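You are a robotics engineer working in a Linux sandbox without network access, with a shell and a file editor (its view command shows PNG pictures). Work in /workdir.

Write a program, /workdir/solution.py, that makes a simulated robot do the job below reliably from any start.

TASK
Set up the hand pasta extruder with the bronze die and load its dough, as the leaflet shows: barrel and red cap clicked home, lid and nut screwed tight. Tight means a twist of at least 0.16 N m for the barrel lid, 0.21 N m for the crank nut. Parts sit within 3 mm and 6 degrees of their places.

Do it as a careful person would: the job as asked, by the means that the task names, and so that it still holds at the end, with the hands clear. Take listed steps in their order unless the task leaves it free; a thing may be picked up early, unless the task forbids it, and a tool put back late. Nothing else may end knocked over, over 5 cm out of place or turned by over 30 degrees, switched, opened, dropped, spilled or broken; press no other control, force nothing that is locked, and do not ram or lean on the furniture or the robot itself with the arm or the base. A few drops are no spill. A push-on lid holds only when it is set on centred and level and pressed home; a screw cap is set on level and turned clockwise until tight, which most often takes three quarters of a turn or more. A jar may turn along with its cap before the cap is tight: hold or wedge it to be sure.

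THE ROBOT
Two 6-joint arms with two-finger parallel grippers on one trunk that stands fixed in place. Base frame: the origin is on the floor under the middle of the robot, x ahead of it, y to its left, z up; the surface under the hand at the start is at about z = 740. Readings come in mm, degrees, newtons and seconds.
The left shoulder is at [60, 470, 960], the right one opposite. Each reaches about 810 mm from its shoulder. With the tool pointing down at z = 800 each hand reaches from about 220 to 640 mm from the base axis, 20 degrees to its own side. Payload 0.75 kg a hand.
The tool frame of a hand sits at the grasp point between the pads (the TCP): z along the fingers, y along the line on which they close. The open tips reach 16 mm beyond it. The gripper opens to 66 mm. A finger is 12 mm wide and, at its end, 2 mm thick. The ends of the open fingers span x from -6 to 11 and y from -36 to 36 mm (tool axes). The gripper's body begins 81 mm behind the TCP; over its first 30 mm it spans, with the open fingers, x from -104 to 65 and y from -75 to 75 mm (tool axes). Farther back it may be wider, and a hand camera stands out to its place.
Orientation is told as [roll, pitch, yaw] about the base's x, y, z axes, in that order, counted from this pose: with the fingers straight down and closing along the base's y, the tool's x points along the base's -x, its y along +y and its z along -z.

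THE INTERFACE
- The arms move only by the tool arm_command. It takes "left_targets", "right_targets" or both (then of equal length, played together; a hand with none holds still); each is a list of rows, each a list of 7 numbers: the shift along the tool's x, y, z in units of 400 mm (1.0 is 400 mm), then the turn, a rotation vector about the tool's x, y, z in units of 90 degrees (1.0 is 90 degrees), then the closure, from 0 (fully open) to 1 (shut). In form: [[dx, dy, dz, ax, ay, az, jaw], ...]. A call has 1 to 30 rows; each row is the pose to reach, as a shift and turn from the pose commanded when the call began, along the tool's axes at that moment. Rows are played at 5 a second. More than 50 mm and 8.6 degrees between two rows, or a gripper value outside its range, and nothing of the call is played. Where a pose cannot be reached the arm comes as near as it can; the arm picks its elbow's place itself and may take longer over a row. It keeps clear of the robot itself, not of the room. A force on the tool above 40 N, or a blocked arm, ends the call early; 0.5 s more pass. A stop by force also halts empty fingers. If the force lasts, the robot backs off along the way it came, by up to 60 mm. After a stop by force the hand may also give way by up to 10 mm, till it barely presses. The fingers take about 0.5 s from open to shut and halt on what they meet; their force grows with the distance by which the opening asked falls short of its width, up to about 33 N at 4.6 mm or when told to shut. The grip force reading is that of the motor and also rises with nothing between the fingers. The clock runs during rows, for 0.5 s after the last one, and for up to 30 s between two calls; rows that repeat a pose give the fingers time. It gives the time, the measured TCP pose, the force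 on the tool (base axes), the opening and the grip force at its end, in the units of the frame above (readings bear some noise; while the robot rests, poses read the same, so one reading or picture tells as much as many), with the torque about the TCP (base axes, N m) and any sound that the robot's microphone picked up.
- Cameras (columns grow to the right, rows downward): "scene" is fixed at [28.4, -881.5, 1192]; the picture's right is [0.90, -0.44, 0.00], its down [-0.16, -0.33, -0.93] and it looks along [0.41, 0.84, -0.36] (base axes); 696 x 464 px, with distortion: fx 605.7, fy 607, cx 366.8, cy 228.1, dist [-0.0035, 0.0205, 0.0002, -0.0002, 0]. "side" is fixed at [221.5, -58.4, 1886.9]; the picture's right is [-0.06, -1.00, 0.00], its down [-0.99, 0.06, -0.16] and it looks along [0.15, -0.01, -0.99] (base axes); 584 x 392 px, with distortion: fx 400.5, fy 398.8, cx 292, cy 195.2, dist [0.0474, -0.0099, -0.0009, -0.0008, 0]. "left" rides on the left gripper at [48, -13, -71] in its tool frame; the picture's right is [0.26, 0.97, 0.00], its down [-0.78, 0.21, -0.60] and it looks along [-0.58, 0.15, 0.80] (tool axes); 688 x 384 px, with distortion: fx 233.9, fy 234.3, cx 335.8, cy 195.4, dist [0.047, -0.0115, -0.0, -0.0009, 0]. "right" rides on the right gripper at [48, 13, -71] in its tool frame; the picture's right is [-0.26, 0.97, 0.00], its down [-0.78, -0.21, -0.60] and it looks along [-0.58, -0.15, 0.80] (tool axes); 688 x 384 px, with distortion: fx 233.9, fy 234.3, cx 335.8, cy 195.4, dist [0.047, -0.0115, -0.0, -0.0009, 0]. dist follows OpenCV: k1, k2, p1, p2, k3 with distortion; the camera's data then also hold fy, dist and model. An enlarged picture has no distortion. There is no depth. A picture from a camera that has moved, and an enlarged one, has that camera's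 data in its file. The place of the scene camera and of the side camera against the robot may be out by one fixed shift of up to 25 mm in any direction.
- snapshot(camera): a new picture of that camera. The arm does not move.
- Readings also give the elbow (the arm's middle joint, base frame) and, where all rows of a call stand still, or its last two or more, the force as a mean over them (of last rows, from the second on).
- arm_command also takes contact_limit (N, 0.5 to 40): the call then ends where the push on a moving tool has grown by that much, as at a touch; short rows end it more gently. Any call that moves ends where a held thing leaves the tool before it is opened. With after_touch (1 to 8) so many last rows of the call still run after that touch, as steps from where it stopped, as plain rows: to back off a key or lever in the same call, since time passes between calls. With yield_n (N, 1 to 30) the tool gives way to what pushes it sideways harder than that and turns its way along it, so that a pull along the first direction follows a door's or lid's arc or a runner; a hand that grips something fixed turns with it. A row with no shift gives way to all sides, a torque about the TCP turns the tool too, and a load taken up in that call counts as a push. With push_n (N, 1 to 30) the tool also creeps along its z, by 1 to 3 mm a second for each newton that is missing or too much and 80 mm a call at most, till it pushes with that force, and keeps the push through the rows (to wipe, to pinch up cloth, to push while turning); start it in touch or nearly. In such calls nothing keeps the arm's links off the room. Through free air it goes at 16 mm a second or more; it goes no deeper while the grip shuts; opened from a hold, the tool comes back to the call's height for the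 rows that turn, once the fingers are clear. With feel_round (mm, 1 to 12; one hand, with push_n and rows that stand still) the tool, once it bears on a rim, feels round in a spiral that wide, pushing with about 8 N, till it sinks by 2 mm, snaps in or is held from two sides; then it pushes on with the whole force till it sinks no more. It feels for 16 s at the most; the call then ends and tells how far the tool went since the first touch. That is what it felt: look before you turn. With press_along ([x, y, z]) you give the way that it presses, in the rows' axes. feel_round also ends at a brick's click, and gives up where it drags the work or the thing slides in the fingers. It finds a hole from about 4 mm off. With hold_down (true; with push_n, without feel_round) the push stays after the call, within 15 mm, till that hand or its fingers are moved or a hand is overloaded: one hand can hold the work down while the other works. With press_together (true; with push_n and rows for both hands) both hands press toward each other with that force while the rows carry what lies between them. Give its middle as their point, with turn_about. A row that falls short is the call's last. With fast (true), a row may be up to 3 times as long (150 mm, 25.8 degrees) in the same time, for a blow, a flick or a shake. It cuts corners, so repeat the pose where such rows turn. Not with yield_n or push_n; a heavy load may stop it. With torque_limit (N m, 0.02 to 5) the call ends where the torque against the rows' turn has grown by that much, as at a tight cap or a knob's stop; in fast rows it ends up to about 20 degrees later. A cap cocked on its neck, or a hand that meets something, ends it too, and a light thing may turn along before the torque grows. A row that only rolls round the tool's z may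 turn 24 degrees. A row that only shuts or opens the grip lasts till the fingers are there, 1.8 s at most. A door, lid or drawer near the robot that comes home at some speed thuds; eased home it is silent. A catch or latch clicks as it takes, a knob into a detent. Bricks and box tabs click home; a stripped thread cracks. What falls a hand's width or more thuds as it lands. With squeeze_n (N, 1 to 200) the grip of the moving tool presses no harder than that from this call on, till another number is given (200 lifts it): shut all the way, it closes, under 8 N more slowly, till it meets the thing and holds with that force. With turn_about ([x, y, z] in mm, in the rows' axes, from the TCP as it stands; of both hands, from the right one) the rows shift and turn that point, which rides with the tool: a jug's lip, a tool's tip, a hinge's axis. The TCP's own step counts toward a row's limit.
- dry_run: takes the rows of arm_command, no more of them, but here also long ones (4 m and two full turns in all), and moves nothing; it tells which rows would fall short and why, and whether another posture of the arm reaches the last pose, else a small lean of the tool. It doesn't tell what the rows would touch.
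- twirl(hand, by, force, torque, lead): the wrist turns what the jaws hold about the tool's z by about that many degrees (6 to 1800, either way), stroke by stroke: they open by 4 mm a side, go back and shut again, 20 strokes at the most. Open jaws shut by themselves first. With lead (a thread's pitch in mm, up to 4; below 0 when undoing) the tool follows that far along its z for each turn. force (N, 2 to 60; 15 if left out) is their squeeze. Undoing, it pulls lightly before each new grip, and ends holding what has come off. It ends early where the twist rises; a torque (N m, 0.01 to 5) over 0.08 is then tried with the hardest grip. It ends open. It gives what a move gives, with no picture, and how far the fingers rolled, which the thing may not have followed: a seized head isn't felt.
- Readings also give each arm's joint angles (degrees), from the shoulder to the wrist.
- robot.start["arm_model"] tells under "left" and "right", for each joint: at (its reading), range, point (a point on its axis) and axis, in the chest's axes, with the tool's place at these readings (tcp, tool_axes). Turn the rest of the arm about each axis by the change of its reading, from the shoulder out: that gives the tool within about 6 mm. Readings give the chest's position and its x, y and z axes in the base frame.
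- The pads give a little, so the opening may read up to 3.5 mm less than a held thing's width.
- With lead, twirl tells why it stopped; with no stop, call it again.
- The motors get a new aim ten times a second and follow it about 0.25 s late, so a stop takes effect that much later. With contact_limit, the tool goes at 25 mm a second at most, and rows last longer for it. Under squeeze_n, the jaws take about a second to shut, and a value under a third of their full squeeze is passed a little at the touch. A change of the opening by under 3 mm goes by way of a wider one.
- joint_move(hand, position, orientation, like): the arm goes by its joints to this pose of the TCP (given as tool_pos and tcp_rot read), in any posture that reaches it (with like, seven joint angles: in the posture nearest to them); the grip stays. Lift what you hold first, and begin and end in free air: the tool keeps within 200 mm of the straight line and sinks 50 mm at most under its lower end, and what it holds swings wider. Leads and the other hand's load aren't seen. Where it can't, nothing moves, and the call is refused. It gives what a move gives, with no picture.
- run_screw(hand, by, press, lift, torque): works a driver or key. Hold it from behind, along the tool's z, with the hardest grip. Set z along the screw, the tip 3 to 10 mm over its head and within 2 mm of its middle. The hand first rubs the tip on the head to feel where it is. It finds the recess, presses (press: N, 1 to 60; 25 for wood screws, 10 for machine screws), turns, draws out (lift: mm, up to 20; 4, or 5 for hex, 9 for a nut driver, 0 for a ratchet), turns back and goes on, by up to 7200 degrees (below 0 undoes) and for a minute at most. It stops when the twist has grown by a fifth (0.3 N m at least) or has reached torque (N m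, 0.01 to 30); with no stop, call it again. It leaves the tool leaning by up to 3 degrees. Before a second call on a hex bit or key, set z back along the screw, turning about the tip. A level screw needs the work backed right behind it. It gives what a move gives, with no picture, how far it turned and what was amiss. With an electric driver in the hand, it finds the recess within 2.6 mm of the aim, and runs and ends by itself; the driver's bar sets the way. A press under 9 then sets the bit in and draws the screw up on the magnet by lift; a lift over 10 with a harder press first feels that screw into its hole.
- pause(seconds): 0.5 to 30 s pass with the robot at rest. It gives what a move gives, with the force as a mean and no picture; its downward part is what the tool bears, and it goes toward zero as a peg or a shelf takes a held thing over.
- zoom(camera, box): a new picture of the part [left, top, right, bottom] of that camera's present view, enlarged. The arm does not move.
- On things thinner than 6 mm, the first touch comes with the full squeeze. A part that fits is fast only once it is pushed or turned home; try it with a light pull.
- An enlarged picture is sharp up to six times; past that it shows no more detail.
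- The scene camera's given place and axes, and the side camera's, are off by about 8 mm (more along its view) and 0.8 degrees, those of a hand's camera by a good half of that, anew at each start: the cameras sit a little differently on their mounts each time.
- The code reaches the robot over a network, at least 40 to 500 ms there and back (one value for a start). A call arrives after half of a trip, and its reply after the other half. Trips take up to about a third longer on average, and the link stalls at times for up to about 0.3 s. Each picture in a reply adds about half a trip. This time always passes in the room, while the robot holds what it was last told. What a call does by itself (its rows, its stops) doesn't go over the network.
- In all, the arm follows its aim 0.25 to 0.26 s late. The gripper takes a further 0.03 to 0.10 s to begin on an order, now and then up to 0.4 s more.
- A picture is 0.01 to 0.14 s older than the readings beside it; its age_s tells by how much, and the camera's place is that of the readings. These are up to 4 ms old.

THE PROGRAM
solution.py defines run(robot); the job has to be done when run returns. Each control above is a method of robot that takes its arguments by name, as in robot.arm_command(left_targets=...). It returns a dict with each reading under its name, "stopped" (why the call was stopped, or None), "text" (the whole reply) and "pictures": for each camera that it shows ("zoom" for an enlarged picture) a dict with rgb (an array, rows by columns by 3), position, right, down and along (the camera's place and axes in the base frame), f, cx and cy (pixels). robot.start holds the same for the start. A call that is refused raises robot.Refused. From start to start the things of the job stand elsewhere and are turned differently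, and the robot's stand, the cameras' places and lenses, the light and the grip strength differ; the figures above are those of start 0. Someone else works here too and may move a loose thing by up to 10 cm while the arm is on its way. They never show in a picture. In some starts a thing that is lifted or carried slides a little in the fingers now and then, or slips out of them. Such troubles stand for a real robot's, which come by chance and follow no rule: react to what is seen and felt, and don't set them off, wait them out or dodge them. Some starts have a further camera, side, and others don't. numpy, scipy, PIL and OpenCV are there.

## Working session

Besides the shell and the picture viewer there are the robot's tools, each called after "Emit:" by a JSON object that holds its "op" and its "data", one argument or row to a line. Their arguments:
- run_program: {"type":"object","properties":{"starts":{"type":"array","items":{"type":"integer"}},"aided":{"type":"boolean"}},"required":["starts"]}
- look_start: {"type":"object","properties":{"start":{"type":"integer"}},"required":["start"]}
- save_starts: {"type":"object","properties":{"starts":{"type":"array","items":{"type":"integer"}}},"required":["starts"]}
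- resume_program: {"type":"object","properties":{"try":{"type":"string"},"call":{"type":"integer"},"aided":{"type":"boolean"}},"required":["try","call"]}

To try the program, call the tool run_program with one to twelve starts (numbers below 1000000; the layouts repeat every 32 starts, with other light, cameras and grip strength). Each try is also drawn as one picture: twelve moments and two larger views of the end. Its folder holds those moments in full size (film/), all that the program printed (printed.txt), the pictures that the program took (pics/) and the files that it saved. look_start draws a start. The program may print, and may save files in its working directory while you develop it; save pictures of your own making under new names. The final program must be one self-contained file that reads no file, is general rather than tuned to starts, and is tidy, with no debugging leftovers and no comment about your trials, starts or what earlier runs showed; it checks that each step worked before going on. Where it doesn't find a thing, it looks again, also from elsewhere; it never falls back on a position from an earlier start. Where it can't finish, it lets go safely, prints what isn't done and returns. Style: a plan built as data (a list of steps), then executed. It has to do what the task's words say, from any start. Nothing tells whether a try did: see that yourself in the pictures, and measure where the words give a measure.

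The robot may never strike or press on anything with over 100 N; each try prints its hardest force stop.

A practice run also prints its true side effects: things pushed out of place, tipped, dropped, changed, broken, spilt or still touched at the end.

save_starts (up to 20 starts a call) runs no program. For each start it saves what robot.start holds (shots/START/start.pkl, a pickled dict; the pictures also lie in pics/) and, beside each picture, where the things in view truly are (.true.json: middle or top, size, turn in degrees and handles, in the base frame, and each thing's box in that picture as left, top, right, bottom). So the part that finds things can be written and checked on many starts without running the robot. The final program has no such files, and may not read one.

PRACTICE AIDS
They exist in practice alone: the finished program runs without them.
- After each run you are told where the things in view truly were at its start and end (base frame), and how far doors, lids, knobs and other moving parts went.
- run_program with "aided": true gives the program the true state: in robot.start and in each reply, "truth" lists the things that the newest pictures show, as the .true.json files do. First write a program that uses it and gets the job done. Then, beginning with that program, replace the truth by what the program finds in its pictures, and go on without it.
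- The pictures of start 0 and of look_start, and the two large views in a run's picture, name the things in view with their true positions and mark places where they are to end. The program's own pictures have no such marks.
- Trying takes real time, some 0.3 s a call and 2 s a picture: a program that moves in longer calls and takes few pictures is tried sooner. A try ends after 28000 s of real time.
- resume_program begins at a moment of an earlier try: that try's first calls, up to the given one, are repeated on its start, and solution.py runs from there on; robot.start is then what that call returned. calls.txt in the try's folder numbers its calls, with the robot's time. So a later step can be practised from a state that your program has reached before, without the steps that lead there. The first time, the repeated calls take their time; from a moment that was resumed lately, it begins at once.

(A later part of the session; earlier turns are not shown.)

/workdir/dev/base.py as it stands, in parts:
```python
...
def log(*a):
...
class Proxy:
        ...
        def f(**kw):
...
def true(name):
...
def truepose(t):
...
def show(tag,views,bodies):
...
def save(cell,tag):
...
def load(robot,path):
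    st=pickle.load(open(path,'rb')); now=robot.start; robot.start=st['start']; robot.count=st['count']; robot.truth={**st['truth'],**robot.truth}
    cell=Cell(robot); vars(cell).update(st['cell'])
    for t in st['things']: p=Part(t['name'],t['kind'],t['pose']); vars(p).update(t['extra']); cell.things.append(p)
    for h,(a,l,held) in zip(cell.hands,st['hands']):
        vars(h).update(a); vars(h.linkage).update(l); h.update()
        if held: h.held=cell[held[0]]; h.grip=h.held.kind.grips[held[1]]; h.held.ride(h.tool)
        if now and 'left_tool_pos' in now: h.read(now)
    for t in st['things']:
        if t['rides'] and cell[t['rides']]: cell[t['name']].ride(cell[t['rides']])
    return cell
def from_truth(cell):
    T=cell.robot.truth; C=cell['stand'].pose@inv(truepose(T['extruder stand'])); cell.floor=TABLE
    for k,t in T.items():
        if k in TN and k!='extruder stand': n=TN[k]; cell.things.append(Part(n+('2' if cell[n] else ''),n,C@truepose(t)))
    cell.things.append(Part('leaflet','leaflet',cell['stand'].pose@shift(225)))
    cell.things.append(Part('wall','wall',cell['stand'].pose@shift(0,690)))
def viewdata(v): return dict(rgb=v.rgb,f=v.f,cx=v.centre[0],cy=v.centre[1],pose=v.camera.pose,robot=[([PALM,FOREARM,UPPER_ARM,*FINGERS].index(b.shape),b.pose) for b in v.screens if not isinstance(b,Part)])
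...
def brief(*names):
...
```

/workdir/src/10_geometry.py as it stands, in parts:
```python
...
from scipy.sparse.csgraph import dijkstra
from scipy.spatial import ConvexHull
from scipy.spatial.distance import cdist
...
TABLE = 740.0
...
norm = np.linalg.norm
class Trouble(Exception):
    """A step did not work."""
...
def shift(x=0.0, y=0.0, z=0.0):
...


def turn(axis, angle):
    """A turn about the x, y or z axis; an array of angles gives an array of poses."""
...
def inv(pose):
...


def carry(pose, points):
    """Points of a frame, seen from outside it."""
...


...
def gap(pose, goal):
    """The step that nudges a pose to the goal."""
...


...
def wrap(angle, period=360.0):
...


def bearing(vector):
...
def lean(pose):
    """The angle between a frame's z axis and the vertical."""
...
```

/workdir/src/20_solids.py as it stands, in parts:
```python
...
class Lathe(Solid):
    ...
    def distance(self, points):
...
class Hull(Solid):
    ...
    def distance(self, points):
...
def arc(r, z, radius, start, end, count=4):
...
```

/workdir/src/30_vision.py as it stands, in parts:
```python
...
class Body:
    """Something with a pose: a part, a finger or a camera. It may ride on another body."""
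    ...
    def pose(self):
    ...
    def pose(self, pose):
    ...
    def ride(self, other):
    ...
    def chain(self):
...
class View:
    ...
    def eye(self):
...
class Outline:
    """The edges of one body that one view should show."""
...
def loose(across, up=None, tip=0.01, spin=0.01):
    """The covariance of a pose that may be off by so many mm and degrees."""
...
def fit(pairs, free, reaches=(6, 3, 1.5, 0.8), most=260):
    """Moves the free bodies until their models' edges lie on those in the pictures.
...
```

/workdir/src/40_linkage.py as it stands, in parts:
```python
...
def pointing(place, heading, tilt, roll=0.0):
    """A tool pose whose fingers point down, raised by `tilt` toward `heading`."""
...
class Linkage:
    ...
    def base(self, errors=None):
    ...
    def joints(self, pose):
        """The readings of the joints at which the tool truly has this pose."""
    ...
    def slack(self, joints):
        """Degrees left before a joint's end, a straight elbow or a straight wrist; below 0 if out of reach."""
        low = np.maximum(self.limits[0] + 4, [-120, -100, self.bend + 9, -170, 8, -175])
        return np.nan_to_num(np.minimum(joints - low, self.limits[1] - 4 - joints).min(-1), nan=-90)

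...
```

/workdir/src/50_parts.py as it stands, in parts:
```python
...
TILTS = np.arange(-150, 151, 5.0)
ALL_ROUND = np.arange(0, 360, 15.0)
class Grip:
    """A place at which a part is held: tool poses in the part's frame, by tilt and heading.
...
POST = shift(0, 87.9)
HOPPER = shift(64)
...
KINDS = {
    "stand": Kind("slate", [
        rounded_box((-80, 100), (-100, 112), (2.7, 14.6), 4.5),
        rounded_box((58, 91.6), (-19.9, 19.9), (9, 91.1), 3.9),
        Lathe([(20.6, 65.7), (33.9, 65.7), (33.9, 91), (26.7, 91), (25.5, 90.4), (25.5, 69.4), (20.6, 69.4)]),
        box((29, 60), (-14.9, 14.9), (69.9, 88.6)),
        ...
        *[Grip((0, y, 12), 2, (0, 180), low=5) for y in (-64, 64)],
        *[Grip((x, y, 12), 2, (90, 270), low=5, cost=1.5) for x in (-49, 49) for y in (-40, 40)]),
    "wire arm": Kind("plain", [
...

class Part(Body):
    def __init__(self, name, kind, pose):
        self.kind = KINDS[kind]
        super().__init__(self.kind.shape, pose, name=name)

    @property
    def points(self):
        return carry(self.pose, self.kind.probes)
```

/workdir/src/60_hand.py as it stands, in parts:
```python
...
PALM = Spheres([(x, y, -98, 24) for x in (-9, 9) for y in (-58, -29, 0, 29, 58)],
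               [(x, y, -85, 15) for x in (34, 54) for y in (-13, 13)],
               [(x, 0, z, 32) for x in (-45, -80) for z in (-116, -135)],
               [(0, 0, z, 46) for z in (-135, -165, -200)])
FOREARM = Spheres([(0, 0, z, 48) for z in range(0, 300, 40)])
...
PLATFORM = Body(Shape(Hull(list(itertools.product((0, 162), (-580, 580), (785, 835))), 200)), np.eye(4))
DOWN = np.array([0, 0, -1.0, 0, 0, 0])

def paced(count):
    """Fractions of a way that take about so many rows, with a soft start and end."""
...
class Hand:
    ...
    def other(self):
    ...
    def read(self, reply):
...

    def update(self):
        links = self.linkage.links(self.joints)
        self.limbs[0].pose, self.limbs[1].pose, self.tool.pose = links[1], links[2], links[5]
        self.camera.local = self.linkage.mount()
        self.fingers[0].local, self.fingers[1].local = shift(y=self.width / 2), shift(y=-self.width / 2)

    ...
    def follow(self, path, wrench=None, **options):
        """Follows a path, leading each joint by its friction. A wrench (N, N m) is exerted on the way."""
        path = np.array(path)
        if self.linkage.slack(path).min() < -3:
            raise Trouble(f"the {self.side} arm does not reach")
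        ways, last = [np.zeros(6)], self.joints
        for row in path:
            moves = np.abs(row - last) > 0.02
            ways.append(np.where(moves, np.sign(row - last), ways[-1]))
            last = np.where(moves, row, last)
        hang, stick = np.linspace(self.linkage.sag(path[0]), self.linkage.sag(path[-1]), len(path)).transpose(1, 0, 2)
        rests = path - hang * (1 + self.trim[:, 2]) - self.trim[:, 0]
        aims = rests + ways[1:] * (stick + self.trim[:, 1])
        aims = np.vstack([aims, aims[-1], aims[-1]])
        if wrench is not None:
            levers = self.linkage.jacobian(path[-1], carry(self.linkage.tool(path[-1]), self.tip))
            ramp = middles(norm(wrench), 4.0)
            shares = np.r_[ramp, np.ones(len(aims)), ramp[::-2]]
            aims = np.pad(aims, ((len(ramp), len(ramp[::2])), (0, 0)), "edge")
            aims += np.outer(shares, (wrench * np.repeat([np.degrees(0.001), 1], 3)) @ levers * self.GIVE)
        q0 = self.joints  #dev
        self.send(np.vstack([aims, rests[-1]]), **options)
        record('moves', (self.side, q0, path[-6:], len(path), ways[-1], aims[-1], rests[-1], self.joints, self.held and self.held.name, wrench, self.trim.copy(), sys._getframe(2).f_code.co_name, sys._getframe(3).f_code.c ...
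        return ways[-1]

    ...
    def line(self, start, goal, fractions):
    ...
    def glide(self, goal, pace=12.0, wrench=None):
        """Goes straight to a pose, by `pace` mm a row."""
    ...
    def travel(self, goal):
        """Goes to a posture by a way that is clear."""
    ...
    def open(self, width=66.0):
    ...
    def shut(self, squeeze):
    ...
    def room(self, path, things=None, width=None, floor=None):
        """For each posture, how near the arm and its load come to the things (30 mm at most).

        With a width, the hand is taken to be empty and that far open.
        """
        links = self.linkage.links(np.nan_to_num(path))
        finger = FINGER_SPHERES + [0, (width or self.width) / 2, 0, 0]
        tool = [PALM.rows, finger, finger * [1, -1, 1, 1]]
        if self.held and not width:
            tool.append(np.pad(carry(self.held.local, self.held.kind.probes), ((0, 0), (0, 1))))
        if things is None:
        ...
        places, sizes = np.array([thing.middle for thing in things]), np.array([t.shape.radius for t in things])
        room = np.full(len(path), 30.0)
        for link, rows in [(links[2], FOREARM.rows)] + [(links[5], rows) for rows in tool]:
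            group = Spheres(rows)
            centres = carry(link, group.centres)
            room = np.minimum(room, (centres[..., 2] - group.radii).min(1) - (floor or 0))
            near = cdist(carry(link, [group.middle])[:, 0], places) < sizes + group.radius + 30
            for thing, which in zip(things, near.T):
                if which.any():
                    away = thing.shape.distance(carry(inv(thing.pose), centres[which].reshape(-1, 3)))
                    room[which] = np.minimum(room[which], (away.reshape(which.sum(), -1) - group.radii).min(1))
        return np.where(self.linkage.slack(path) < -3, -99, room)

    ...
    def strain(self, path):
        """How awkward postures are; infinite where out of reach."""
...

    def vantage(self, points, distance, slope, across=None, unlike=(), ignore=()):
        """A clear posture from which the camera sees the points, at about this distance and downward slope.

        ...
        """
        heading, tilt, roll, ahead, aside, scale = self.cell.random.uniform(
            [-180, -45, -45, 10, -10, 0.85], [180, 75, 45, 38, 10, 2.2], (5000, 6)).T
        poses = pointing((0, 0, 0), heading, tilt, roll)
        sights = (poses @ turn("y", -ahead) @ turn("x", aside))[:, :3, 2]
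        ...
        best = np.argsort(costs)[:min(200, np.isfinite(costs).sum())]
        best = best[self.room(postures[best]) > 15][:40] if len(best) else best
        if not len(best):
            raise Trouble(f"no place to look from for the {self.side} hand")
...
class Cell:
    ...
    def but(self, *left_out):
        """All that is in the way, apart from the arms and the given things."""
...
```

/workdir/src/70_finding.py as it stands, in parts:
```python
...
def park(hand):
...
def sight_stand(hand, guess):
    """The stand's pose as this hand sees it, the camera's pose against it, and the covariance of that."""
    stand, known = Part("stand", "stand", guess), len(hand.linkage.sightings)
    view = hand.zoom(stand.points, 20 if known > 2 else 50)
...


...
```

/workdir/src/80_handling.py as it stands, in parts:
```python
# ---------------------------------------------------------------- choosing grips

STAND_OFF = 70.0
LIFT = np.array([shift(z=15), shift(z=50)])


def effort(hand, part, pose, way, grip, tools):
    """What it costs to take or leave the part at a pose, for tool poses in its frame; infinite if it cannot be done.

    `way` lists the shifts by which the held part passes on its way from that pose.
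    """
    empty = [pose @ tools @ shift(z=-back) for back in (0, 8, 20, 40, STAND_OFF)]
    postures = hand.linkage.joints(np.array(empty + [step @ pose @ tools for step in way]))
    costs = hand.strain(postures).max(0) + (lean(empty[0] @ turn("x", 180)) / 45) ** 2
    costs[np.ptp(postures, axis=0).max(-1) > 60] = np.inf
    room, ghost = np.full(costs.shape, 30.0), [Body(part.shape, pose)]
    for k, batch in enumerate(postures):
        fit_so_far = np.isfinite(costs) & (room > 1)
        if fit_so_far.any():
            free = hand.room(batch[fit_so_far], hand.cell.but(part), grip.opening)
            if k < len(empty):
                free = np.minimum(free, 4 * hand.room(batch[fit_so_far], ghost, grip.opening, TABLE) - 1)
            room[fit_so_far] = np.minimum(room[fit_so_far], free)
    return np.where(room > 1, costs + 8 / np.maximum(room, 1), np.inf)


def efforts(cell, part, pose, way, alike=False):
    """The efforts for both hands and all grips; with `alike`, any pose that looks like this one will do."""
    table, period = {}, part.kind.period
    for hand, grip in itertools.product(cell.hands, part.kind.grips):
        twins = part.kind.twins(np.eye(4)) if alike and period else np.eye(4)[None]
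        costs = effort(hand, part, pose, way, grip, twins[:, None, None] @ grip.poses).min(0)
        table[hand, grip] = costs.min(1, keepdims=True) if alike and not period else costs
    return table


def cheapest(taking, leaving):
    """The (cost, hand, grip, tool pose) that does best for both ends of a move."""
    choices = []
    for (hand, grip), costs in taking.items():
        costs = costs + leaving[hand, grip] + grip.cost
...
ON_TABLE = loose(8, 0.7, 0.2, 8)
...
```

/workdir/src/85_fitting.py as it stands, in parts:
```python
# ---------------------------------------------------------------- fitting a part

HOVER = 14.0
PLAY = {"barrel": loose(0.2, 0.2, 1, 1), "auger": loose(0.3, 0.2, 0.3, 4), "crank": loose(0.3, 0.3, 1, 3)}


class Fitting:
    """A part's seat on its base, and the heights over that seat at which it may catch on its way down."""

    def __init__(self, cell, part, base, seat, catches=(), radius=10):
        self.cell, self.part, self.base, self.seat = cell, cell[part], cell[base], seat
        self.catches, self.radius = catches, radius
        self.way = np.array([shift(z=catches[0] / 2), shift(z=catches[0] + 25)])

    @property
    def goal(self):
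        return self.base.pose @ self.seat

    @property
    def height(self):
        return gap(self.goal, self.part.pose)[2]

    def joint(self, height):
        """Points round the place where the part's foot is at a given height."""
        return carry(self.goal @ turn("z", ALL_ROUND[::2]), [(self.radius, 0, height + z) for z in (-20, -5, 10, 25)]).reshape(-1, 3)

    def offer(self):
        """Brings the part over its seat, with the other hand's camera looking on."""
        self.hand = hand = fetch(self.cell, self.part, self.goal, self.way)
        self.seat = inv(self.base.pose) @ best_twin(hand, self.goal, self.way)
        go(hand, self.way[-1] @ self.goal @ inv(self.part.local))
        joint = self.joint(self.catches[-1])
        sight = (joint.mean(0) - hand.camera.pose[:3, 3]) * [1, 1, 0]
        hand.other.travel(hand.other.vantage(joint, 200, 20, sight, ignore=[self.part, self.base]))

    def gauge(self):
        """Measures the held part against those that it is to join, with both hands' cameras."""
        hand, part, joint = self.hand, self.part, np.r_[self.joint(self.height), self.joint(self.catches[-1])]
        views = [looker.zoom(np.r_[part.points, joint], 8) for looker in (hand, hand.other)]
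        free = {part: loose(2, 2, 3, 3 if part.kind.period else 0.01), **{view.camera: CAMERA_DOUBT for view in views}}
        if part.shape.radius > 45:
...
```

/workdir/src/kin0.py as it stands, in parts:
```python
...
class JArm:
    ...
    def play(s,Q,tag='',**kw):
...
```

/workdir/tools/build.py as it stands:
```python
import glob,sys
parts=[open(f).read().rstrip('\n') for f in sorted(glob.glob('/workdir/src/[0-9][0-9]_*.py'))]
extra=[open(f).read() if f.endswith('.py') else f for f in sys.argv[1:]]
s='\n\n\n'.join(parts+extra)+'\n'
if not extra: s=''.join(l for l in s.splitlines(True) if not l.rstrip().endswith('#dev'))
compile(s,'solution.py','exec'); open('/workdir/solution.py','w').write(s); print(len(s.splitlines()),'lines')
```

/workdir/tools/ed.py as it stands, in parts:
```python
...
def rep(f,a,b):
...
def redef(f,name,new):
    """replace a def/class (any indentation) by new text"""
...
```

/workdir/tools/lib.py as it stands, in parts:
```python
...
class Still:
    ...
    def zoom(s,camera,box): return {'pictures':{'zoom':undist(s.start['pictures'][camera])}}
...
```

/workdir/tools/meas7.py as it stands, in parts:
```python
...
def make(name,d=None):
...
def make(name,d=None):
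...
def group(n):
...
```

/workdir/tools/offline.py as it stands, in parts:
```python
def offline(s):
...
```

Emit:
{"op": "resume_program", "data": {
  "try": "022_start0",
  "call": 340,
  "aided": true
}}

```text
start 0: the program ran to its end; ended at 832 s after 16 calls; force stops 0; side effects: hp crank is still touched; hp nut is still touched; picture: runs/027_start0/film.png
truly, at the start (base frame, mm): small floured pan middle [315.0, 118.0, 750.0], turned -175.0 degrees; swing wire arm middle [401.0, 437.0, 751.0], turned 90.0 degrees; bronze rigatoni die middle [390.0, -184.0, 751.0], turned -165.0 degrees; hopper funnel middle [523.0, 204.0, 758.0], turned -82.0 degrees; feed auger middle [610.0, -134.0, 834.0], turned 101.0 degrees; extruder crank middle [293.0, -325.0, 751.0], turned -83.0 degrees; firm dough ball middle [590.0, 276.0, 754.0], turned -146.0 degrees; firm dough ball middle [431.0, 226.0, 754.0], turned -3.0 degrees; loop pusher middle [449.0, 318.0, 786.0], turned 86.0 degrees; post cap middle [273.0, -41.0, 748.0], turned -165.0 degrees; extruder barrel middle [562.0, -469.0, 815.0], turned 85.0 degrees; barrel lid middle [629.0, 41.0, 755.0], turned 176.0 degrees; crank nut middle [389.0, -353.0, 749.0], turned -50.0 degrees; steel spaghetti die middle [306.0, -115.0, 751.0], turned -90.0 degrees; extruder stand middle [481.0, 6.0, 785.0], turned -90.0 degrees; dough board middle [521.0, 315.0, 744.0], turned -90.0 degrees
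truly, at the end (base frame, mm): small floured pan middle [315.0, 118.0, 750.0], turned -175.0 degrees; swing wire arm middle [410.0, 118.0, 801.0], turned 165.0 degrees; hopper funnel middle [469.0, -63.0, 932.0], turned -169.0 degrees; feed auger middle [470.0, 0.0, 926.0], turned 92.0 degrees; extruder crank middle [468.0, 46.0, 1015.0], turned 92.0 degrees; firm dough ball middle [590.0, 276.0, 754.0], turned -146.0 degrees; firm dough ball middle [431.0, 226.0, 754.0], turned -3.0 degrees; loop pusher middle [449.0, 318.0, 786.0], turned 86.0 degrees; post cap middle [471.0, 88.0, 821.0], turned -142.0 degrees; extruder barrel middle [470.0, -27.0, 892.0], turned -91.0 degrees; barrel lid middle [471.0, 0.0, 971.0], turned -163.0 degrees; crank nut middle [469.0, 1.0, 1023.0], turned -161.0 degrees; extruder stand middle [481.0, 6.0, 785.0], turned -90.0 degrees; steel spaghetti die middle [306.0, -115.0, 751.0], turned -90.0 degrees; leaflet middle [776.0, -16.0, 873.0], turned -91.0 degrees; dough board middle [521.0, 315.0, 744.0], turned -90.0 degrees
<run_path>.Trouble: the right arm does not reach
```

```bash
cd /workdir && tools/lg 027 | cut -c1-260
```

```text
 343 799.1 0.8 nut[471, 1, 1023] y-116 t0 crank[438, 32, 1016] y137 t4
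 343 799.1 0.8 [[0.5 0.4 0.3]
 [0.3 0.3 0.3]
 [0.3 0.3 0.2]
 [0.4 0.3 0.3]
 [0.5 0.5 0.4]
 [0.8 0.8 0.7]
 [1.5 1.4 1.3]
 [3 2.8 2.8]
 [inf inf inf]
 [inf inf inf]
 [33.5 inf 32.6]]
 348 809.4 0.9 nut[471, 1, 1023] y-116 t0 crank[438, 31, 1016] y137 t4 auger[471, 1, 925] y137 t0
 350 814.3 0.9 [-1.8 -0.7 -0.3 -0.1 0 0.1] nut[472, 2, 1023] y-159 t1 crank[469, 47, 1015] y94 t5 auger[471, 0, 925] y94 t1
 350 814.3 0.9 
.............................................................
........................................#########............
.................................##################..........
.................................###################.........
................................####################.........
................................#####################........
...............................#######....###########........
..............................########.....###########.......
.............................#########.....###########.......
............................###########...############.......
 350 814.3 0.9 75.00 -10.00 115.00
 355 830 1 CHECKPOINT caged
 356 831.9 1 Traceback (most recent call last):
 File "solution.py", line 1571, in run
 try: experiment(robot)
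 ~~~~~~~~~~^^^^^^^
 File "solution.py", line 1608, in experiment
 try: swing(hand,axis,tool,high,low,3,torque_limit=0.2)
 ~~~~~^^^^^^^^^^^^^^^^^^^^^^^^^^^^^^^^^^^^^^^^^^^^
 File "solution.py", line 1479, in swing
 hand.follow(hand.linkage.joints(axis @ turn("z", angles) @ tool), wrench, **options)
 ~~~~~~~~~~~^^^^^^^^^^^^^^^^^^^^^^^^^^^^^^^^^^^^^^^^^^^^^^^^^^^^^^^^^^^^^^^^^^^^^^^^^
 File "solution.py", line 961, in follow
 raise Trouble(f"the {self.side} arm does not reach")
<run_path>.Trouble: the right arm does not reach

 356 831.9 1 END
```

```bash
cd /workdir && cat tools/lay.py | head -20; cat > /tmp/n.py <<'E'
exec(open('/workdir/tools/lib.py').read())
from lay import truth
exec(open('/workdir/tools/offline.py').read())
print([(s,tuple(offline(s)['stand'].pose[:2,3].round().astype(int).tolist())) for s in range(20)])
E
python3 /tmp/n.py
```

```text
import json,glob,pickle,sys,numpy as np
def truth(s):
    T={}
    for f in glob.glob(f'/workdir/shots/{s}/pics/*.true.json'):
        for t in json.load(open(f))['things']:
            k=(t['name'],tuple(t['centre']))
            T[k]=t
    return list(T.values())
if __name__=='__main__':
    rows={}
    for s in range(int(sys.argv[1]),int(sys.argv[2])):
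        st=pickle.load(open(f'shots/{s}/start.pkl','rb'))
        print(s,list(st['pictures']),st['left_tool_pos'],st['right_tool_pos'],st['pictures']['scene']['position'],st['pictures'].get('side',{}).get('position'), [ (p['rgb'].shape[:2],p['f']) for p in st['pictures'].values()])
        for t in truth(s): rows.setdefault(t['name'],[]).append((s,t))
    for n,l in rows.items():
        print(n,len(l),set((tuple(t['size']),t['tilt']) for s,t in l))
        print('   ',' '.join(f"{s}:({t['centre'][0]:.0f},{t['centre'][1]:.0f},{t['centre'][2]:.0f},{t['yaw']:.0f})" for s,t in l))
[(0, (471, 0)), (1, (471, 0)), (2, (471, 100)), (3, (471, -50)), (4, (521, 0)), (5, (471, 0)), (6, (471, 0)), (7, (521, 0)), (8, (571, -50)), (9, (471, -50)), (10, (521, -50)), (11, (571, 50)), (12, (471, -50)), (13, (471, 50)), (14, (471, 50)), (15, (521, 100)), (16, (571, 50)), (17, (471, 0)), (18, (521, -50)), (19, (471, 50))]
```

```bash
cd /workdir && cat > /tmp/e.py <<'E'
exec(open('tools/ed.py').read())
# ---- hand
rep(60,'''    def update(self):
        links''','''    def ghost(self, pose):
        """The bodies that the arm would fill with its tool at another pose."""
        links = self.linkage.links(np.nan_to_num(self.linkage.joints(pose)))
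        return [Body(FOREARM, links[2]), Body(PALM, pose), *[Body(f.shape, pose @ f.local) for f in self.fingers]]

    def update(self):
        links''')
rep(60,'''            near = cdist(carry(link, [group.middle])[:, 0], places) < sizes + group.radius + 30
            for thing, which in zip(things, near.T):
                if which.any():
                    away = thing.shape.distance(carry(inv(thing.pose), centres[which].reshape(-1, 3)))
''','''            near = cdist(carry(link, [group.middle])[:, 0], places) < sizes + berths + group.radius + 30
            for thing, berth, which in zip(things, berths, near.T):
                if which.any():
                    away = thing.shape.distance(carry(inv(thing.pose), centres[which].reshape(-1, 3))) - berth
''')
rep(60,'''        room = np.full(len(path), 30.0)
        for link''','''        berths = [0 if isinstance(thing, Part) else SELF_BERTH for thing in things]
        room = np.full(len(path), 30.0)
        for link''')
rep(60,'''DOWN = np''','''SELF_BERTH = 22.0    # the robot halts a move that comes nearer to its own body
DOWN = np''')
rep(60,'''unlike=(), ignore=()):''','''unlike=(), ignore=(), avoid=()):''')
rep(60,'''            [-180, -45, -45, 10, -10, 0.85], [180, 75, 45, 38, 10, 2.2], (5000, 6)).T
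        poses = pointing((0, 0, 0), heading, tilt, roll)''','''            [-180, -45, -1, 10, -10, 0.85], [180, 80, 1, 38, 10, 2.2], (8000, 6)).T
        poses = pointing((0, 0, 0), heading, tilt, roll * (45 if slope < 65 else 170))''')
rep(60,'''        best = best[self.room(postures[best]) > 15][:40] if len(best) else best
''','''        things = self.cell.but() + self.other.bodies + list(avoid)
        best = best[self.room(postures[best], things, floor=self.cell.floor) > 15][:40] if len(best) else best
''')
rep(60,'''        if self.linkage.slack(path).min() < -3:
            raise Trouble(f"the {self.side} arm does not reach")
''','''        if self.linkage.slack(path).min() < -3 or np.abs(np.diff(path, axis=0)).max() > 30:
            raise Trouble(f"the {self.side} arm does not reach")
''')
rep(40,'self.bend + 9','self.bend + 14')
rep(50,'''        *[Grip((x, y, 12), 2, (90, 270), low=5, cost=1.5) for x in (-49, 49) for y in (-40, 40)]),''','''        *[Grip((x, y, 12), 2, (90, 270), low=5, cost=1.5) for x in (-49, 49) for y in (-40, 40)]),''')

open('src/80_handling.py','w').write('''# ---------------------------------------------------------------- choosing grips

STAND_OFF = 70.0
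LIFT = np.array([shift(z=15), shift(z=50)])
EASY = 9.0    # the effort above which a part had better be set down and taken anew


def effort(hand, part, pose, way, grip, tools):
    """What it costs to take or leave the part at a pose, for tool poses in its frame; infinite if it cannot be done.

    `way` lists the shifts by which the held part passes on its way from that pose.
    """
    empty = [pose @ tools @ shift(z=-back) for back in (0, 8, 20, 40, STAND_OFF)]
    postures = hand.linkage.joints(np.array(empty + [step @ pose @ tools for step in way]))
    costs = hand.strain(postures).max(0) + (lean(empty[0] @ turn("x", 180)) / 60) ** 2
    costs[np.ptp(postures, axis=0).max(-1) > 60] = np.inf
    room, ghost = np.full(costs.shape, 30.0), [Part(part.name, pose)]
    for k, batch in enumerate(postures):
        fit_so_far = np.isfinite(costs) & (room > 1)
        if fit_so_far.any():
            free = hand.room(batch[fit_so_far], hand.cell.but(part), grip.opening)
            if k < len(empty):
                free = np.minimum(free, 4 * hand.room(batch[fit_so_far], ghost, grip.opening, TABLE) - 1)
            room[fit_so_far] = np.minimum(room[fit_so_far], free)
    return np.where(room > 1, costs + 8 / np.maximum(room, 1), np.inf)


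def efforts(cell, part, pose, way, alike=False):
    """The efforts for both hands and all grips; with `alike`, any pose that looks like this one will do."""
    table, period = {}, part.kind.period
    for hand, grip in itertools.product(cell.hands, part.kind.grips):
        twins = part.kind.twins(np.eye(4)) if alike and period else np.eye(4)[None]
        costs = effort(hand, part, pose, way, grip, twins[:, None, None] @ grip.poses).min(0)
        table[hand, grip] = costs.min(1, keepdims=True) if alike and not period else costs
    return table


def cheapest(taking, leaving):
    """The (cost, hand, grip, tool pose) that does best for both ends of a move."""
    choices = []
    for (hand, grip), costs in taking.items():
        costs = costs + leaving[hand, grip] + grip.cost
        best = np.unravel_index(costs.argmin(), costs.shape)
        choices.append((costs[best], hand, grip, grip.poses[best]))
    return min(choices, key=lambda choice: choice[0])


def best_twin(hand, goal, way):
    """Of the poses that look like the goal, the one to which the held part is brought most easily."""
    part = hand.held
    twins = part.kind.twins(np.eye(4))
    costs = effort(hand, part, goal, way, hand.grip, twins @ inv(part.local))
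    if np.isinf(costs.min()):
        postures = hand.linkage.joints(goal @ twins @ inv(part.local))
        costs = -np.minimum(hand.room(postures, hand.cell.but(part), hand.grip.opening), hand.linkage.slack(postures))
    return goal @ twins[costs.argmin()]


def free_spots(cell, part):
    """Roomy places on the table before the stand and to either side of it, where the part can be set down."""
    front = cell["stand"].pose[0, 3] - 245
    reach = norm((part.shape.high - part.shape.low)[:2]) / 2
    grid = np.array(list(itertools.product(np.arange(front + reach + 25, 520, 10), np.arange(-450, 451, 10.0))))
    others = np.concatenate([thing.points for thing in cell.things if thing is not part])
    room = cKDTree(others[:, :2]).query(grid)[0] - reach
    spots = []
    for wish in ((330, 0), (380, 130), (380, -130), (400, 280), (400, -280)):
        k = (np.minimum(room, 55) - 0.2 * norm(grid - wish, axis=1)).argmax()
        if room[k] > 12 and all(norm(grid[k] - spot) > 50 for spot in spots):
            spots.append(grid[k])
    return spots


def stopover(cell, part, taking, leaving):
    """The (effort, first move, pose) of the best way to the goal by way of a place on the table."""
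    best = (np.inf, None, None)
    yaws = np.arange(0, min(part.kind.period, 360) or 1, 45) if part.kind.period != 90 else [0]
    for spot, yaw in itertools.product(free_spots(cell, part), yaws):
        pose = shift(*spot, TABLE) @ turn("z", yaw) @ shift(*-part.shape.middle[:2])
        onward = cheapest(efforts(cell, part, pose, LIFT), leaving)[0]
        if onward < best[0]:
            move = cheapest(taking, efforts(cell, part, pose, LIFT, True))
            best = min(best, (move[0] + onward, move, pose), key=lambda choice: choice[0])
        if best[0] < EASY:
            break
    return best


# ---------------------------------------------------------------- handling a part

def go(hand, pose):
    """Takes the tool to a pose by a clear way; the other arm makes room if it has to."""
    posture = hand.linkage.joints(pose)
    try:
        if hand.room([posture], hand.other.bodies)[0] < 30 or norm(pose[:3, 3] - hand.other.tool.middle) < 270:
            raise Trouble("the other arm is in the way")
        hand.travel(posture)
    except Stopped:
        raise
    except Trouble:
        park(hand.other)
        hand.travel(posture)


def close_in(hand, pose, within=2.5):
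    """Moves the fingers along their length to a pose, and again with a corrected aim if they miss it."""
    offset = np.zeros(3)
    for attempt in range(3):
        if attempt:
            hand.glide(shift(*offset) @ pose @ shift(z=-25), 8)
        hand.glide(shift(*offset) @ pose, 8)
        miss = gap(hand.tool.pose, pose)[:3]
        log('  close in', miss)  #dev
        if norm(miss) < within + attempt:
            return
        offset += np.clip(0.6 * miss, -2.5, 2.5)
    raise Trouble(f"the {hand.side} hand does not get there")


def grasp(hand, part, grip):
    hand.shut(grip.squeeze)
    if not -5 < hand.width - grip.width < 2.5:
        raise Trouble(f"the {part.name} is not between the fingers")


def take(hand, part, grip, tool):
    """Lifts a part with the tool at a given pose in its frame, unless it is no longer where it was."""
    planned = part.pose @ tool
    go(hand, planned @ shift(z=-STAND_OFF))
    hand.open()
    if not sight(hand, part, ON_TABLE):
        find_again(hand.cell, part)
    moved = gap(planned, part.pose @ tool)
    log('take', part.name, hand.side, 'tilt', 180 - lean(tool), 'moved', moved)  #dev
    if norm(moved) > 8 or norm(gap(hand.tool.pose, planned)[:3]) > STAND_OFF + 15:
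        return False
    hand.open(grip.opening)
    close_in(hand, part.pose @ tool)
    grasp(hand, part, grip)
    hand.held, hand.grip = part, grip
    part.ride(hand.tool)
    part.local = shift(y=-carry(part.local, grip.place)[1]) @ part.local
    bring(hand, LIFT[-1] @ part.pose)
    check_hold(hand)
    return True


def bring(hand, pose, pace=8.0, wrench=None):
    """Moves the held part straight to a pose."""
    hand.glide(pose @ inv(hand.held.local), pace, wrench)


def check_hold(hand):
    """Measures how the part sits in the fingers."""
    part = hand.held
    if hand.width < hand.grip.width - 8 or not sight(hand, part, IN_HAND):
        raise Trouble(f"the {part.name} has slipped")


def release(hand):
    """Opens the fingers and draws them back."""
    if hand.held:
        hand.held.ride(None)
    hand.held = None
    hand.open(hand.grip.opening)
    hand.glide(hand.tool.pose @ shift(z=-STAND_OFF), 10)


def set_down(hand, pose):
    part = hand.held
    pose = best_twin(hand, pose, LIFT)
    go(hand, LIFT[-1] @ pose @ inv(part.local))
    check_hold(hand)
    bring(hand, shift(z=15) @ pose)
    bring(hand, shift(z=-2) @ pose, 3)
    log('  set down', gap(pose, part.pose))  #dev
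    release(hand)
    part.pose = pose


def fetch(cell, part, goal, way):
    """Takes up a part in a grip in which it can be brought to the goal. Returns the hand."""
    leaving = efforts(cell, part, goal, way, True)
    for _ in range(8):
        taking = efforts(cell, part, part.pose, LIFT)
        move, pose = cheapest(taking, leaving), None
        log('fetch', part.name, move[0])  #dev
        if move[0] > EASY:
            cost, first, halfway = stopover(cell, part, taking, leaving)
            log('  stopover', cost, halfway is not None and (halfway[:2, 3], bearing(halfway[:, 0])))  #dev
            if cost < move[0]:
                move, pose = first, halfway
        if np.isinf(move[0]):
            raise Trouble(f"there is no way to grip the {part.name}")
        hand = move[1]
        if take(hand, part, *move[2:]):
            if pose is None:
                return hand
            set_down(hand, pose)
    raise Trouble(f"the {part.name} could not be taken")
''')
rep(10,'from scipy.spatial import ConvexHull','from scipy.spatial import ConvexHull, cKDTree')
redef(50,'Part','''class Part(Body):
    """A thing on the table; its name ends with that of its kind."""

    def __init__(self, name, pose):
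        self.kind = KINDS.get(name) or KINDS[name.split()[-1]]
        super().__init__(self.kind.shape, pose, name=name)

    @property
    def points(self):
        return carry(self.pose, self.kind.probes)
''')
p=path(70); s=open(p).read().replace('Part("stand", "stand", ','Part("stand", '); open(p,'w').write(s)
rep('dev/base.py',"Part(t['name'],t['kind'],t['pose'])","Part({'ball':'first ball','ball2':'second ball'}.get(t['name'],t['name']),t['pose'])")
rep('dev/base.py',"Part(n+('2' if cell[n] else ''),n,C@truepose(t))","Part(n if n!='ball' else 'second ball' if cell['first ball'] else 'first ball',C@truepose(t))")
rep('dev/base.py',"Part('leaflet','leaflet',","Part('leaflet',"); rep('dev/base.py',"Part('wall','wall',","Part('wall',")
rep('tools/lib.py',"Part(t['name'],t['kind'],t['pose'])","Part({'ball2':'second ball'}.get(t['name'],t['name']),t['pose'])")
open('src/75_parts_finding.py','w').write('''ON_TABLE = (8, 0.7, 0.2, 8)
IN_HAND = (3, 3, 4, 4)


def doubt(part, across, up, tip, spin):
    """The covariance of a part's pose; a round part is kept from turning about its axis."""
    covariance = loose(across, up, tip, spin)
    if not part.kind.period:
        axis = part.pose[:3, 2]
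        keep = np.eye(3) - 0.999 * (np.eye(3) if part.kind is KINDS["ball"] else np.outer(axis, axis))
        covariance[3:, 3:] = keep @ covariance[3:, 3:] @ keep
    return covariance


def sight(hand, part, play):
    """Looks at a part from where the hand is and corrects its pose. Tells whether it was seen there."""
    view, before = hand.zoom(part.points, 12), part.pose
    fit([(view, part)], {part: doubt(part, *play)}, (8, 5, 3, 1.5, 0.8)[play[0] < 5:])
    support = Outline(view, part).support()
    log('  sight', part.name, gap(before, part.pose), support, hand.width); show('sight' + part.name, [view], [part])  #dev
    if support < 0.6:
        part.pose = before
    return support >= 0.6


def find_again(cell, part):
    raise Trouble(f"the {part.name} is not found")
''')
open('src/85_fitting.py','w').write('''# ---------------------------------------------------------------- fitting a part

HOVER = 14.0
CAMERA_DOUBT = loose(0.7, 0.7, 0.15, 0.15)
PLAY = {"barrel": loose(0.15, 0.15, 1, 1), "auger": loose(0.2, 0.15, 0.2, 4), "crank": loose(0.5, 0.3, 2, 3),
        "wire arm": loose(0.2, 0.2, 1, 4)}


def measure(cell, views, part=None, play=None, reaches=(4, 2, 1, 0.6)):
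    """Fits all that is built so far, and one more part, to the views. Returns how well that part is confirmed."""
    built = [thing for thing in cell.things if cell["stand"] in thing.chain() or thing is part]
    free = {thing: PLAY[thing.name] for thing in built if thing.name in PLAY}
    free.update({view.camera: CAMERA_DOUBT for view in views})
    free[part] = doubt(part, *play)
    before = {b: b.pose for b in free}  #dev
    fit(list(itertools.product(views, built)), free, reaches)
    outlines = [Outline(view, part) for view in views]
    support = np.average([line.support() for line in outlines], weights=[len(line.rows) + 0.1 for line in outlines])
    log('  measure', part.name, gap(before[part], part.pose), 'sup', support, 'lean', lean(cell['barrel'].pose) if cell['barrel'].rides else ''); show('m' + part.name, views, [part] + [b for b in built if b is not part])  #dev
    return support


class Put:
    """The step of putting a part on its seat, given in the frame of its base.

    `catches` are the heights over the seat at which it may catch on its way down; `radius` is that of the joint.
    A part that has to click is pressed with each of the `forces` until it does.
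    """

    def __init__(self, part, base, seat, catches, radius, forces=(), way=None):
        self.names, self.seat, self.catches, self.radius, self.forces = (part, base), seat, catches, radius, forces
        self.way = np.array(way or [shift(z=catches[0] / 2), shift(z=catches[0] + 25)])

    @property
    def goal(self):
        return self.base.pose @ self.seat

    @property
    def height(self):
        return gap(self.goal, self.part.pose)[2]

    def joint(self, height):
        """Points round the place where the part's foot is at a given height."""
        rim = [(self.radius, 0, height + z) for z in (-20, -5, 10, 25)]
        return carry(self.goal @ turn("z", ALL_ROUND[::2]), rim).reshape(-1, 3)

    def __call__(self, cell):
        self.cell, (self.part, self.base) = cell, (cell[name] for name in self.names)
        self.offer()
        self.insert()
        self.press()
        release(self.hand)
        self.verify()

    def offer(self):
        """Brings the part over its seat, with the other hand's camera looking on."""
        part = self.part
        self.hand = hand = fetch(self.cell, part, self.goal, self.way)
        self.seat = inv(self.base.pose) @ best_twin(hand, self.goal, self.way)
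        tool = self.goal @ inv(part.local)
        go(hand, self.way[-1] @ tool)
        joint = self.joint(self.catches[-1])
        across = (joint.mean(0) - hand.camera.pose[:3, 3]) * [1, 1, 0]
        ghosts = hand.ghost(tool) + hand.ghost(tool @ shift(z=-STAND_OFF)) + hand.ghost(self.way[0] @ tool)
        hand.other.open()
        hand.other.travel(hand.other.vantage(joint, 200, 20, across, ignore=[part, self.base], avoid=ghosts))
        check_hold(hand)

    def views(self, points):
        """Views of the part and of some points from both hands."""
        hand = self.hand
        views = [looker.zoom(np.r_[self.part.points, points], 8) for looker in (hand, hand.other)]
        if self.part.shape.radius > 45:
            views.append(hand.other.zoom(points, 8))
            views[-1].camera = views[-2].camera
        return views

    def gauge(self):
        """Measures the held part against those that it is to join."""
        views = self.views(np.r_[self.joint(self.height), self.joint(self.catches[-1])])
        if measure(self.cell, views, self.part, IN_HAND) < 0.55:
            raise Trouble(f"the {self.part.name} has slipped")

    def insert(self):
        """Lowers the part past each place where it may catch; where it does, lifts it and aims anew."""
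        hand, part, offset = self.hand, self.part, np.zeros(3)
        bring(hand, self.goal @ shift(z=self.catches[0] + HOVER), 6)
        for catch in self.catches:
            self.gauge()
            for attempt in range(12):
                if self.height < catch - 2.5:
                    break
                if attempt:
                    bring(hand, shift(*offset) @ self.goal @ shift(z=catch + HOVER), 6)
                    self.gauge()
                bring(hand, shift(*offset) @ self.goal @ shift(z=catch - 9), 3)
                miss = gap(self.goal @ shift(z=self.height), part.pose)
                log('  peck', catch, self.height, miss, 'offset', offset)  #dev
                offset[:2] = np.clip(offset[:2] - 0.5 * miss[:2], -3, 3)
            else:
                raise Trouble(f"the {part.name} does not go on")
        if self.height > 1:
            bring(hand, self.goal @ shift(z=-1), 4)
        log('  down', gap(self.goal, part.pose))  #dev

    def press(self):
        for force in self.forces:
            if "snap" in self.cell.heard:
                break
            bring(self.hand, self.goal, 3, force * DOWN)
            log('  press', force, gap(self.goal, self.part.pose))  #dev

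    def verify(self):
        part = self.part
        part.ride(self.base)
        part.local = self.seat
        support = measure(self.cell, self.views(self.joint(0)), part, (1, 2, 2, 3))
        off = gap(self.goal, part.pose)
        log('  VERIFY', part.name, off, support, brief(part.name))  #dev
        if support < 0.55 or norm(off[:3]) > 2.2:
            part.ride(None)
            raise Trouble(f"the {part.name} is not on its seat")


class Load(Put):
    """The step of letting a ball go just inside the funnel, so that it comes to lie at a given height in the hopper."""

    def __init__(self, part, height):
        super().__init__(part, "barrel", HOPPER @ shift(z=121), (12,), 26)
        self.rest = HOPPER @ shift(z=height)

    def insert(self):
        self.gauge()
        bring(self.hand, self.goal, 5)

    def verify(self):
        part, hand = self.part, self.hand
        part.ride(self.base)
        part.local = self.rest
        top = part.points[part.points[:, 2] > part.middle[2]]
        park(hand.other)
        hand.open()
        hand.travel(hand.vantage(top, 200, 90, ignore=[part]))
        support = measure(self.cell, [hand.zoom(top, 20)], part, (1.5, 2, 0.1, 0.1))
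        log('  VERIFY', part.name, gap(self.base.pose @ self.rest, part.pose), support, true('ball'))  #dev
        if support < 0.5:
            part.ride(None)
            raise Trouble(f"the {part.name} is not in the hopper")


# ---------------------------------------------------------------- turning things

def swing(hand, axis, tool, end, pace, **options):
    """Takes the tool, given in the frame `axis`, round that frame's z axis to an angle."""
    start = angle_of(hand, axis, tool, end)
    angles = start + (end - start) * paced(abs(end - start) / pace)
    hand.follow(hand.linkage.joints(axis @ turn("z", angles) @ tool), **options)


def angle_of(hand, axis, tool, near):
    return near + wrap(bearing((inv(axis) @ hand.tool.pose @ inv(tool))[:, 0]) - near)


def workable(hand, path, part, opening):
    """Which postures of a path are in easy reach, clear of all but the part, and near the one before."""
    fine = hand.linkage.slack(path) > 4
    if fine.any():
        fine[fine] = hand.room(path[fine], hand.cell.but(part), opening) > 1
    fine[1:] &= ~(np.abs(np.diff(path, axis=0)).max(1) > 20)
    return fine


def lead(cell, part, knob, angle):
    """Takes a swinging part's knob loosely between the left fingers and leads it to an angle on the stand."""
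    hand, stand = cell.hands[0], cell["stand"]
    axis = shift(*part.pose[:3, 3]) @ turn("z", bearing(stand.pose[:, 0]))
    start = angle + wrap(bearing((inv(axis) @ part.pose)[:, 0]) - angle)
    angles = np.linspace(start, angle, int(abs(start - angle) / 5) + 2)
    choices = []
    for heading, tilt in itertools.product((0, 165, 180, 195, 210), range(20, 76, 5)):
        tool = pointing(knob.place, heading, tilt) @ shift(-2, 0, -4)
        paths = [hand.linkage.joints(axis @ turn("z", angles) @ tool @ shift(z=-back)) for back in (0, STAND_OFF)]
        if all(workable(hand, path, part, knob.opening).all() for path in paths):
            choices.append((hand.strain(np.array(paths)).max() - tilt / 20 + (wrap(heading, 180) / 25) ** 2, tool))
    if not choices:
        raise Trouble(f"the {part.name} cannot be led round")
    tool = min(choices, key=lambda choice: choice[0])[1]
    log('lead', start, 180 - lean(tool), bearing(tool[:, 2]))  #dev
    go(hand, axis @ turn("z", start) @ tool @ shift(z=-STAND_OFF))
    hand.grip = knob
    hand.open(knob.opening)
    close_in(hand, axis @ turn("z", start) @ tool, 4)
    hand.open(knob.width + 2)
    swing(hand, axis, tool, angle, 3)


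class Screw:
    """The step of screwing down a part that lies on its thread, until it takes a twist (as read, in N m).

    When tight it is `height` over the stand's foot. The crank is held meanwhile if it would turn along.
    """

    def __init__(self, part, height, pitch, twist, hold_crank=False):
        self.name, self.height, self.pitch, self.twist, self.hold_crank = part, height, pitch, twist, hold_crank

    def __call__(self, cell):
        self.cell, self.part = cell, cell[self.name]
        part, grip = self.part, self.part.kind.grips[0]
        if self.hold_crank:
            lead(cell, cell["crank"], CRANK_KNOB, 90)
        hands = cell.hands[1:] if self.hold_crank else cell.hands
        _, hand, tool, low, high = max((arc for hand in hands for arc in self.arcs(hand)), key=lambda arc: arc[0])
        log('screw', hand.side, 180 - lean(tool), low, high)  #dev
        middle = self.axis @ turn("z", (low + high) / 2) @ tool
        if not self.hold_crank:
            park(hand.other)
        hand.travel(hand.linkage.joints(middle @ shift(z=-STAND_OFF)))
        hand.grip = grip
        hand.open(grip.opening)
        close_in(hand, middle)
        for stroke in range(int(1800 / (high - low))):
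            swing(hand, self.axis, tool, high, 7)
            measure(cell, [hand.zoom(part.points, 20)], part, (0.1, 1, 0.1, 0.1))
            to_go = (self.axis[2, 3] - TABLE - self.height) / self.pitch * 360
            log('  stroke', stroke, 'to go', to_go, gap(self.axis @ turn('z', high) @ tool, hand.tool.pose)[:3], brief(part.name, 'crank'))  #dev
            grasp(hand, part, grip)
            try:
                swing(hand, self.axis, tool, low, 5 if to_go > 300 else 2, torque_limit=0.25)
            except Stopped:
                save(cell, 'stopped')  #dev
                if self.prove(hand, tool):
                    break
            hand.open(grip.opening)
        else:
            raise Trouble(f"the {part.name} does not get tight")
        hand.open(grip.opening)
        swing(hand, self.axis, tool, (low + high) / 2, 7)
        release(hand)
        if self.hold_crank:
            release(hand.other)

    @property
    def axis(self):
        return self.cell["stand"].pose @ shift(z=self.part.pose[2, 3] - TABLE)

    def arcs(self, hand):
        """The (worth, hand, tool pose, lowest and highest heading) of each stroke that the hand can make."""
        grip, headings = self.part.kind.grips[0], np.arange(-150, 151, 2.5)
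        for tool in grip.poses[(TILTS >= 30) & (TILTS <= 90), 0]:
            path = hand.linkage.joints(self.axis @ turn("z", headings) @ tool)
            fine = workable(hand, path, self.part, grip.opening)
            if self.hold_crank:
                fine &= hand.room(path, hand.other.bodies, grip.opening) > 12
            ends = np.flatnonzero(np.diff(np.r_[False, fine, False])).reshape(-1, 2)
            for first, last in ends - [0, 1]:
                back = self.axis @ turn("z", headings[(first + last) // 2]) @ tool @ [shift(z=-z) for z in range(0, 71, 10)]
                if workable(hand, hand.linkage.joints(back), self.part, grip.opening).all():
                    worth = min(headings[last] - headings[first], 120) + lean(tool) / 4
                    yield worth, hand, tool, headings[first], headings[last]

    def prove(self, hand, tool):
        """Turns on by small steps. Tells whether the twist was reached."""
        start = angle_of(hand, self.axis, tool, 0)
        for more in np.arange(1, 13) * 1.5:
            hand.glide(self.axis @ turn("z", start - more) @ tool)
            hand.zoom(); log('  prove', more, angle_of(hand, self.axis, tool, 0) - start, hand.reply['torque'], hand.width, hand.other.reply['contact_force'], brief(self.name, 'crank', 'barrel'))  #dev
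            if hand.reply["torque"][2] > self.twist:
                return True
        return False


CRANK_KNOB = Grip((86.5, 0, 42), 21.8, play=12)
WIRE_KNOB = Grip((134.6, 0, 12), 14.8, play=10)
''')
open('src/90_plan.py','w').write('''# ---------------------------------------------------------------- the plan

PLAN = [
    ("slide the pan under the ring", Put("pan", "stand", shift(-8.6, 0, 14.6) @ turn("z", 90), (4.5,), 55,
                                         way=[shift(z=18), shift(-50, 0, 18), shift(-105, 0, 20)])),
    ("hang the wire arm on the post", Put("wire arm", "stand", POST @ shift(z=52.2) @ turn("z", 164.5), (31.1,), 9)),
    ("lay the bronze die in the ring", Put("die", "stand", shift(z=69.3), (21.7,), 30)),
    ("click the red cap on the post", Put("cap", "stand", POST @ shift(z=72.6), (10.3,), 9, (6, 10, 14, 20))),
    ("click the barrel into the ring", Put("barrel", "stand", shift(z=77) @ turn("z", -90), (14,), 32, (12, 16, 20, 26))),
    ("set the funnel on the hopper", Put("funnel", "barrel", HOPPER @ shift(z=97), (8,), 25)),
    ("lower the auger into the barrel", Put("auger", "barrel", shift(z=14) @ turn("z", 135), (136,), 26)),
    ("set the lid on the barrel", Put("lid", "barrel", shift(z=147.1), (55, 29.5, 9), 30)),
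    ("screw the lid tight", Screw("lid", 215.1, 3, 0.55)),
    ("put the crank on the auger", Put("crank", "auger", shift(z=155.1) @ turn("z", 90), (33.7, 20.5), 11)),
    ("set the nut on the auger", Put("nut", "auger", shift(z=183.1), (5.3,), 14)),
    ("screw the nut tight", Screw("nut", 267.3, 2, 0.55, hold_crank=True)),
    ("load the first dough ball", Load("first ball", 30)),
    ("load the second dough ball", Load("second ball", 59.5)),
    ("put the pusher on the dough", Put("pusher", "barrel", HOPPER @ shift(z=89), (44, 16), 26)),
]
''')
E
python3 /tmp/e.py; cat > dev/e5.py <<'E'
def experiment(robot):
    cell=load(robot,'/workdir/runs/022_start0/ck/340.pkl')
    release(cell.hands[1]); cell['nut'].ride(cell['auger'])
    for text,step in PLAN[11:]:
        log('STEP',text); cell.heard=''; step(cell); save(cell,text)
E
python3 tools/build.py dev/base.py dev/e5.py
```

```text
1901 lines
```

Emit:
{"op": "resume_program", "data": {
  "try": "022_start0",
  "call": 340,
  "aided": true
}}

```text
start 0: the program ran to its end; ended at 840 s after 15 calls; force stops 0; side effects: hp crank is still touched; picture: runs/028_start0/film.png
truly, at the start (base frame, mm): small floured pan middle [315.0, 118.0, 750.0], turned -175.0 degrees; swing wire arm middle [401.0, 437.0, 751.0], turned 90.0 degrees; bronze rigatoni die middle [390.0, -184.0, 751.0], turned -165.0 degrees; hopper funnel middle [523.0, 204.0, 758.0], turned -82.0 degrees; feed auger middle [610.0, -134.0, 834.0], turned 101.0 degrees; extruder crank middle [293.0, -325.0, 751.0], turned -83.0 degrees; firm dough ball middle [590.0, 276.0, 754.0], turned -146.0 degrees; firm dough ball middle [431.0, 226.0, 754.0], turned -3.0 degrees; loop pusher middle [449.0, 318.0, 786.0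], turned 86.0 degrees; post cap middle [273.0, -41.0, 748.0], turned -165.0 degrees; extruder barrel middle [562.0, -469.0, 815.0], turned 85.0 degrees; barrel lid middle [629.0, 41.0, 755.0], turned 176.0 degrees; crank nut middle [389.0, -353.0, 749.0], turned -50.0 degrees; steel spaghetti die middle [306.0, -115.0, 751.0], turned -90.0 degrees; extruder stand middle [481.0, 6.0, 785.0], turned -90.0 degrees; dough board middle [521.0, 315.0, 744.0], turned -90.0 degrees
truly, at the end (base frame, mm): small floured pan middle [315.0, 118.0, 750.0], turned -175.0 degrees; swing wire arm middle [410.0, 118.0, 801.0], turned 165.0 degrees; hopper funnel middle [470.0, -64.0, 932.0], turned -169.0 degrees; feed auger middle [471.0, 0.0, 925.0], turned 87.0 degrees; extruder crank middle [473.0, 46.0, 1016.0], turned 87.0 degrees; firm dough ball middle [590.0, 276.0, 754.0], turned -146.0 degrees; firm dough ball middle [431.0, 226.0, 754.0], turned -3.0 degrees; loop pusher middle [449.0, 318.0, 786.0], turned 86.0 degrees; post cap middle [471.0, 88.0, 821.0], turned -142.0 degrees; extruder barrel middle [471.0, -27.0, 892.0], turned -91.0 degrees; barrel lid middle [472.0, 0.0, 970.0], turned -163.0 degrees; crank nut middle [472.0, 1.0, 1022.0], turned 87.0 degrees; extruder stand middle [481.0, 6.0, 785.0], turned -90.0 degrees; steel spaghetti die middle [306.0, -115.0, 751.0], turned -90.0 degrees; dough board middle [521.0, 315.0, 744.0], turned -90.0 degrees; leaflet middle [776.0, -16.0, 873.0], turned -91.0 degrees
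<run_path>.Trouble: the right arm does not reach
```

```bash
cd /workdir && tools/lg 028 | cut -c1-220
```

```text
 342 799 0.8 STEP screw the nut tight
 342 799 1 lead 136.22 50.00 180.00
 346 812.1 1.1 close in [-0.5 -0.3 1 ]
 348 819.1 1.3 screw right 60.00 2.50 112.50
 350 827.3 1.3 close in [-0.1 0.5 -0.3]
 352 830.5 1.6 measure nut [-0.7 0.1 0.1 0 -0.2 0.3] sup 0.95 lean 0.34
 352 830.5 1.6 stroke 0 to go 1276.81 [0.7 0.8 1.7] nut[472, 2, 1023] y-163 t1 crank[472, 47, 1015] y89 t5
 355 840.1 1.7 Traceback (most recent call last):
 File "solution.py", line 1887, in run
 try: experiment(robot)
 ~~~~~~~~~~^^^^^^^
 File "solution.py", line 1900, in experiment
 log('STEP',text); cell.heard=''; step(cell); save(cell,text)
 ~~~~^^^^^^
 File "solution.py", line 1735, in __call__
 swing(hand, self.axis, tool, high, 7)
 ~~~~~^^^^^^^^^^^^^^^^^^^^^^^^^^^^^^^^
 File "solution.py", line 1670, in swing
 hand.follow(hand.linkage.joints(axis @ turn("z", angles) @ tool), **options)
 ~~~~~~~~~~~^^^^^^^^^^^^^^^^^^^^^^^^^^^^^^^^^^^^^^^^^^^^^^^^^^^^^^^^^^^^^^^^^
 File "solution.py", line 969, in follow
 raise Trouble(f"the {self.side} arm does not reach")
<run_path>.Trouble: the right arm does not reach

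 355 840.1 1.7 END
```

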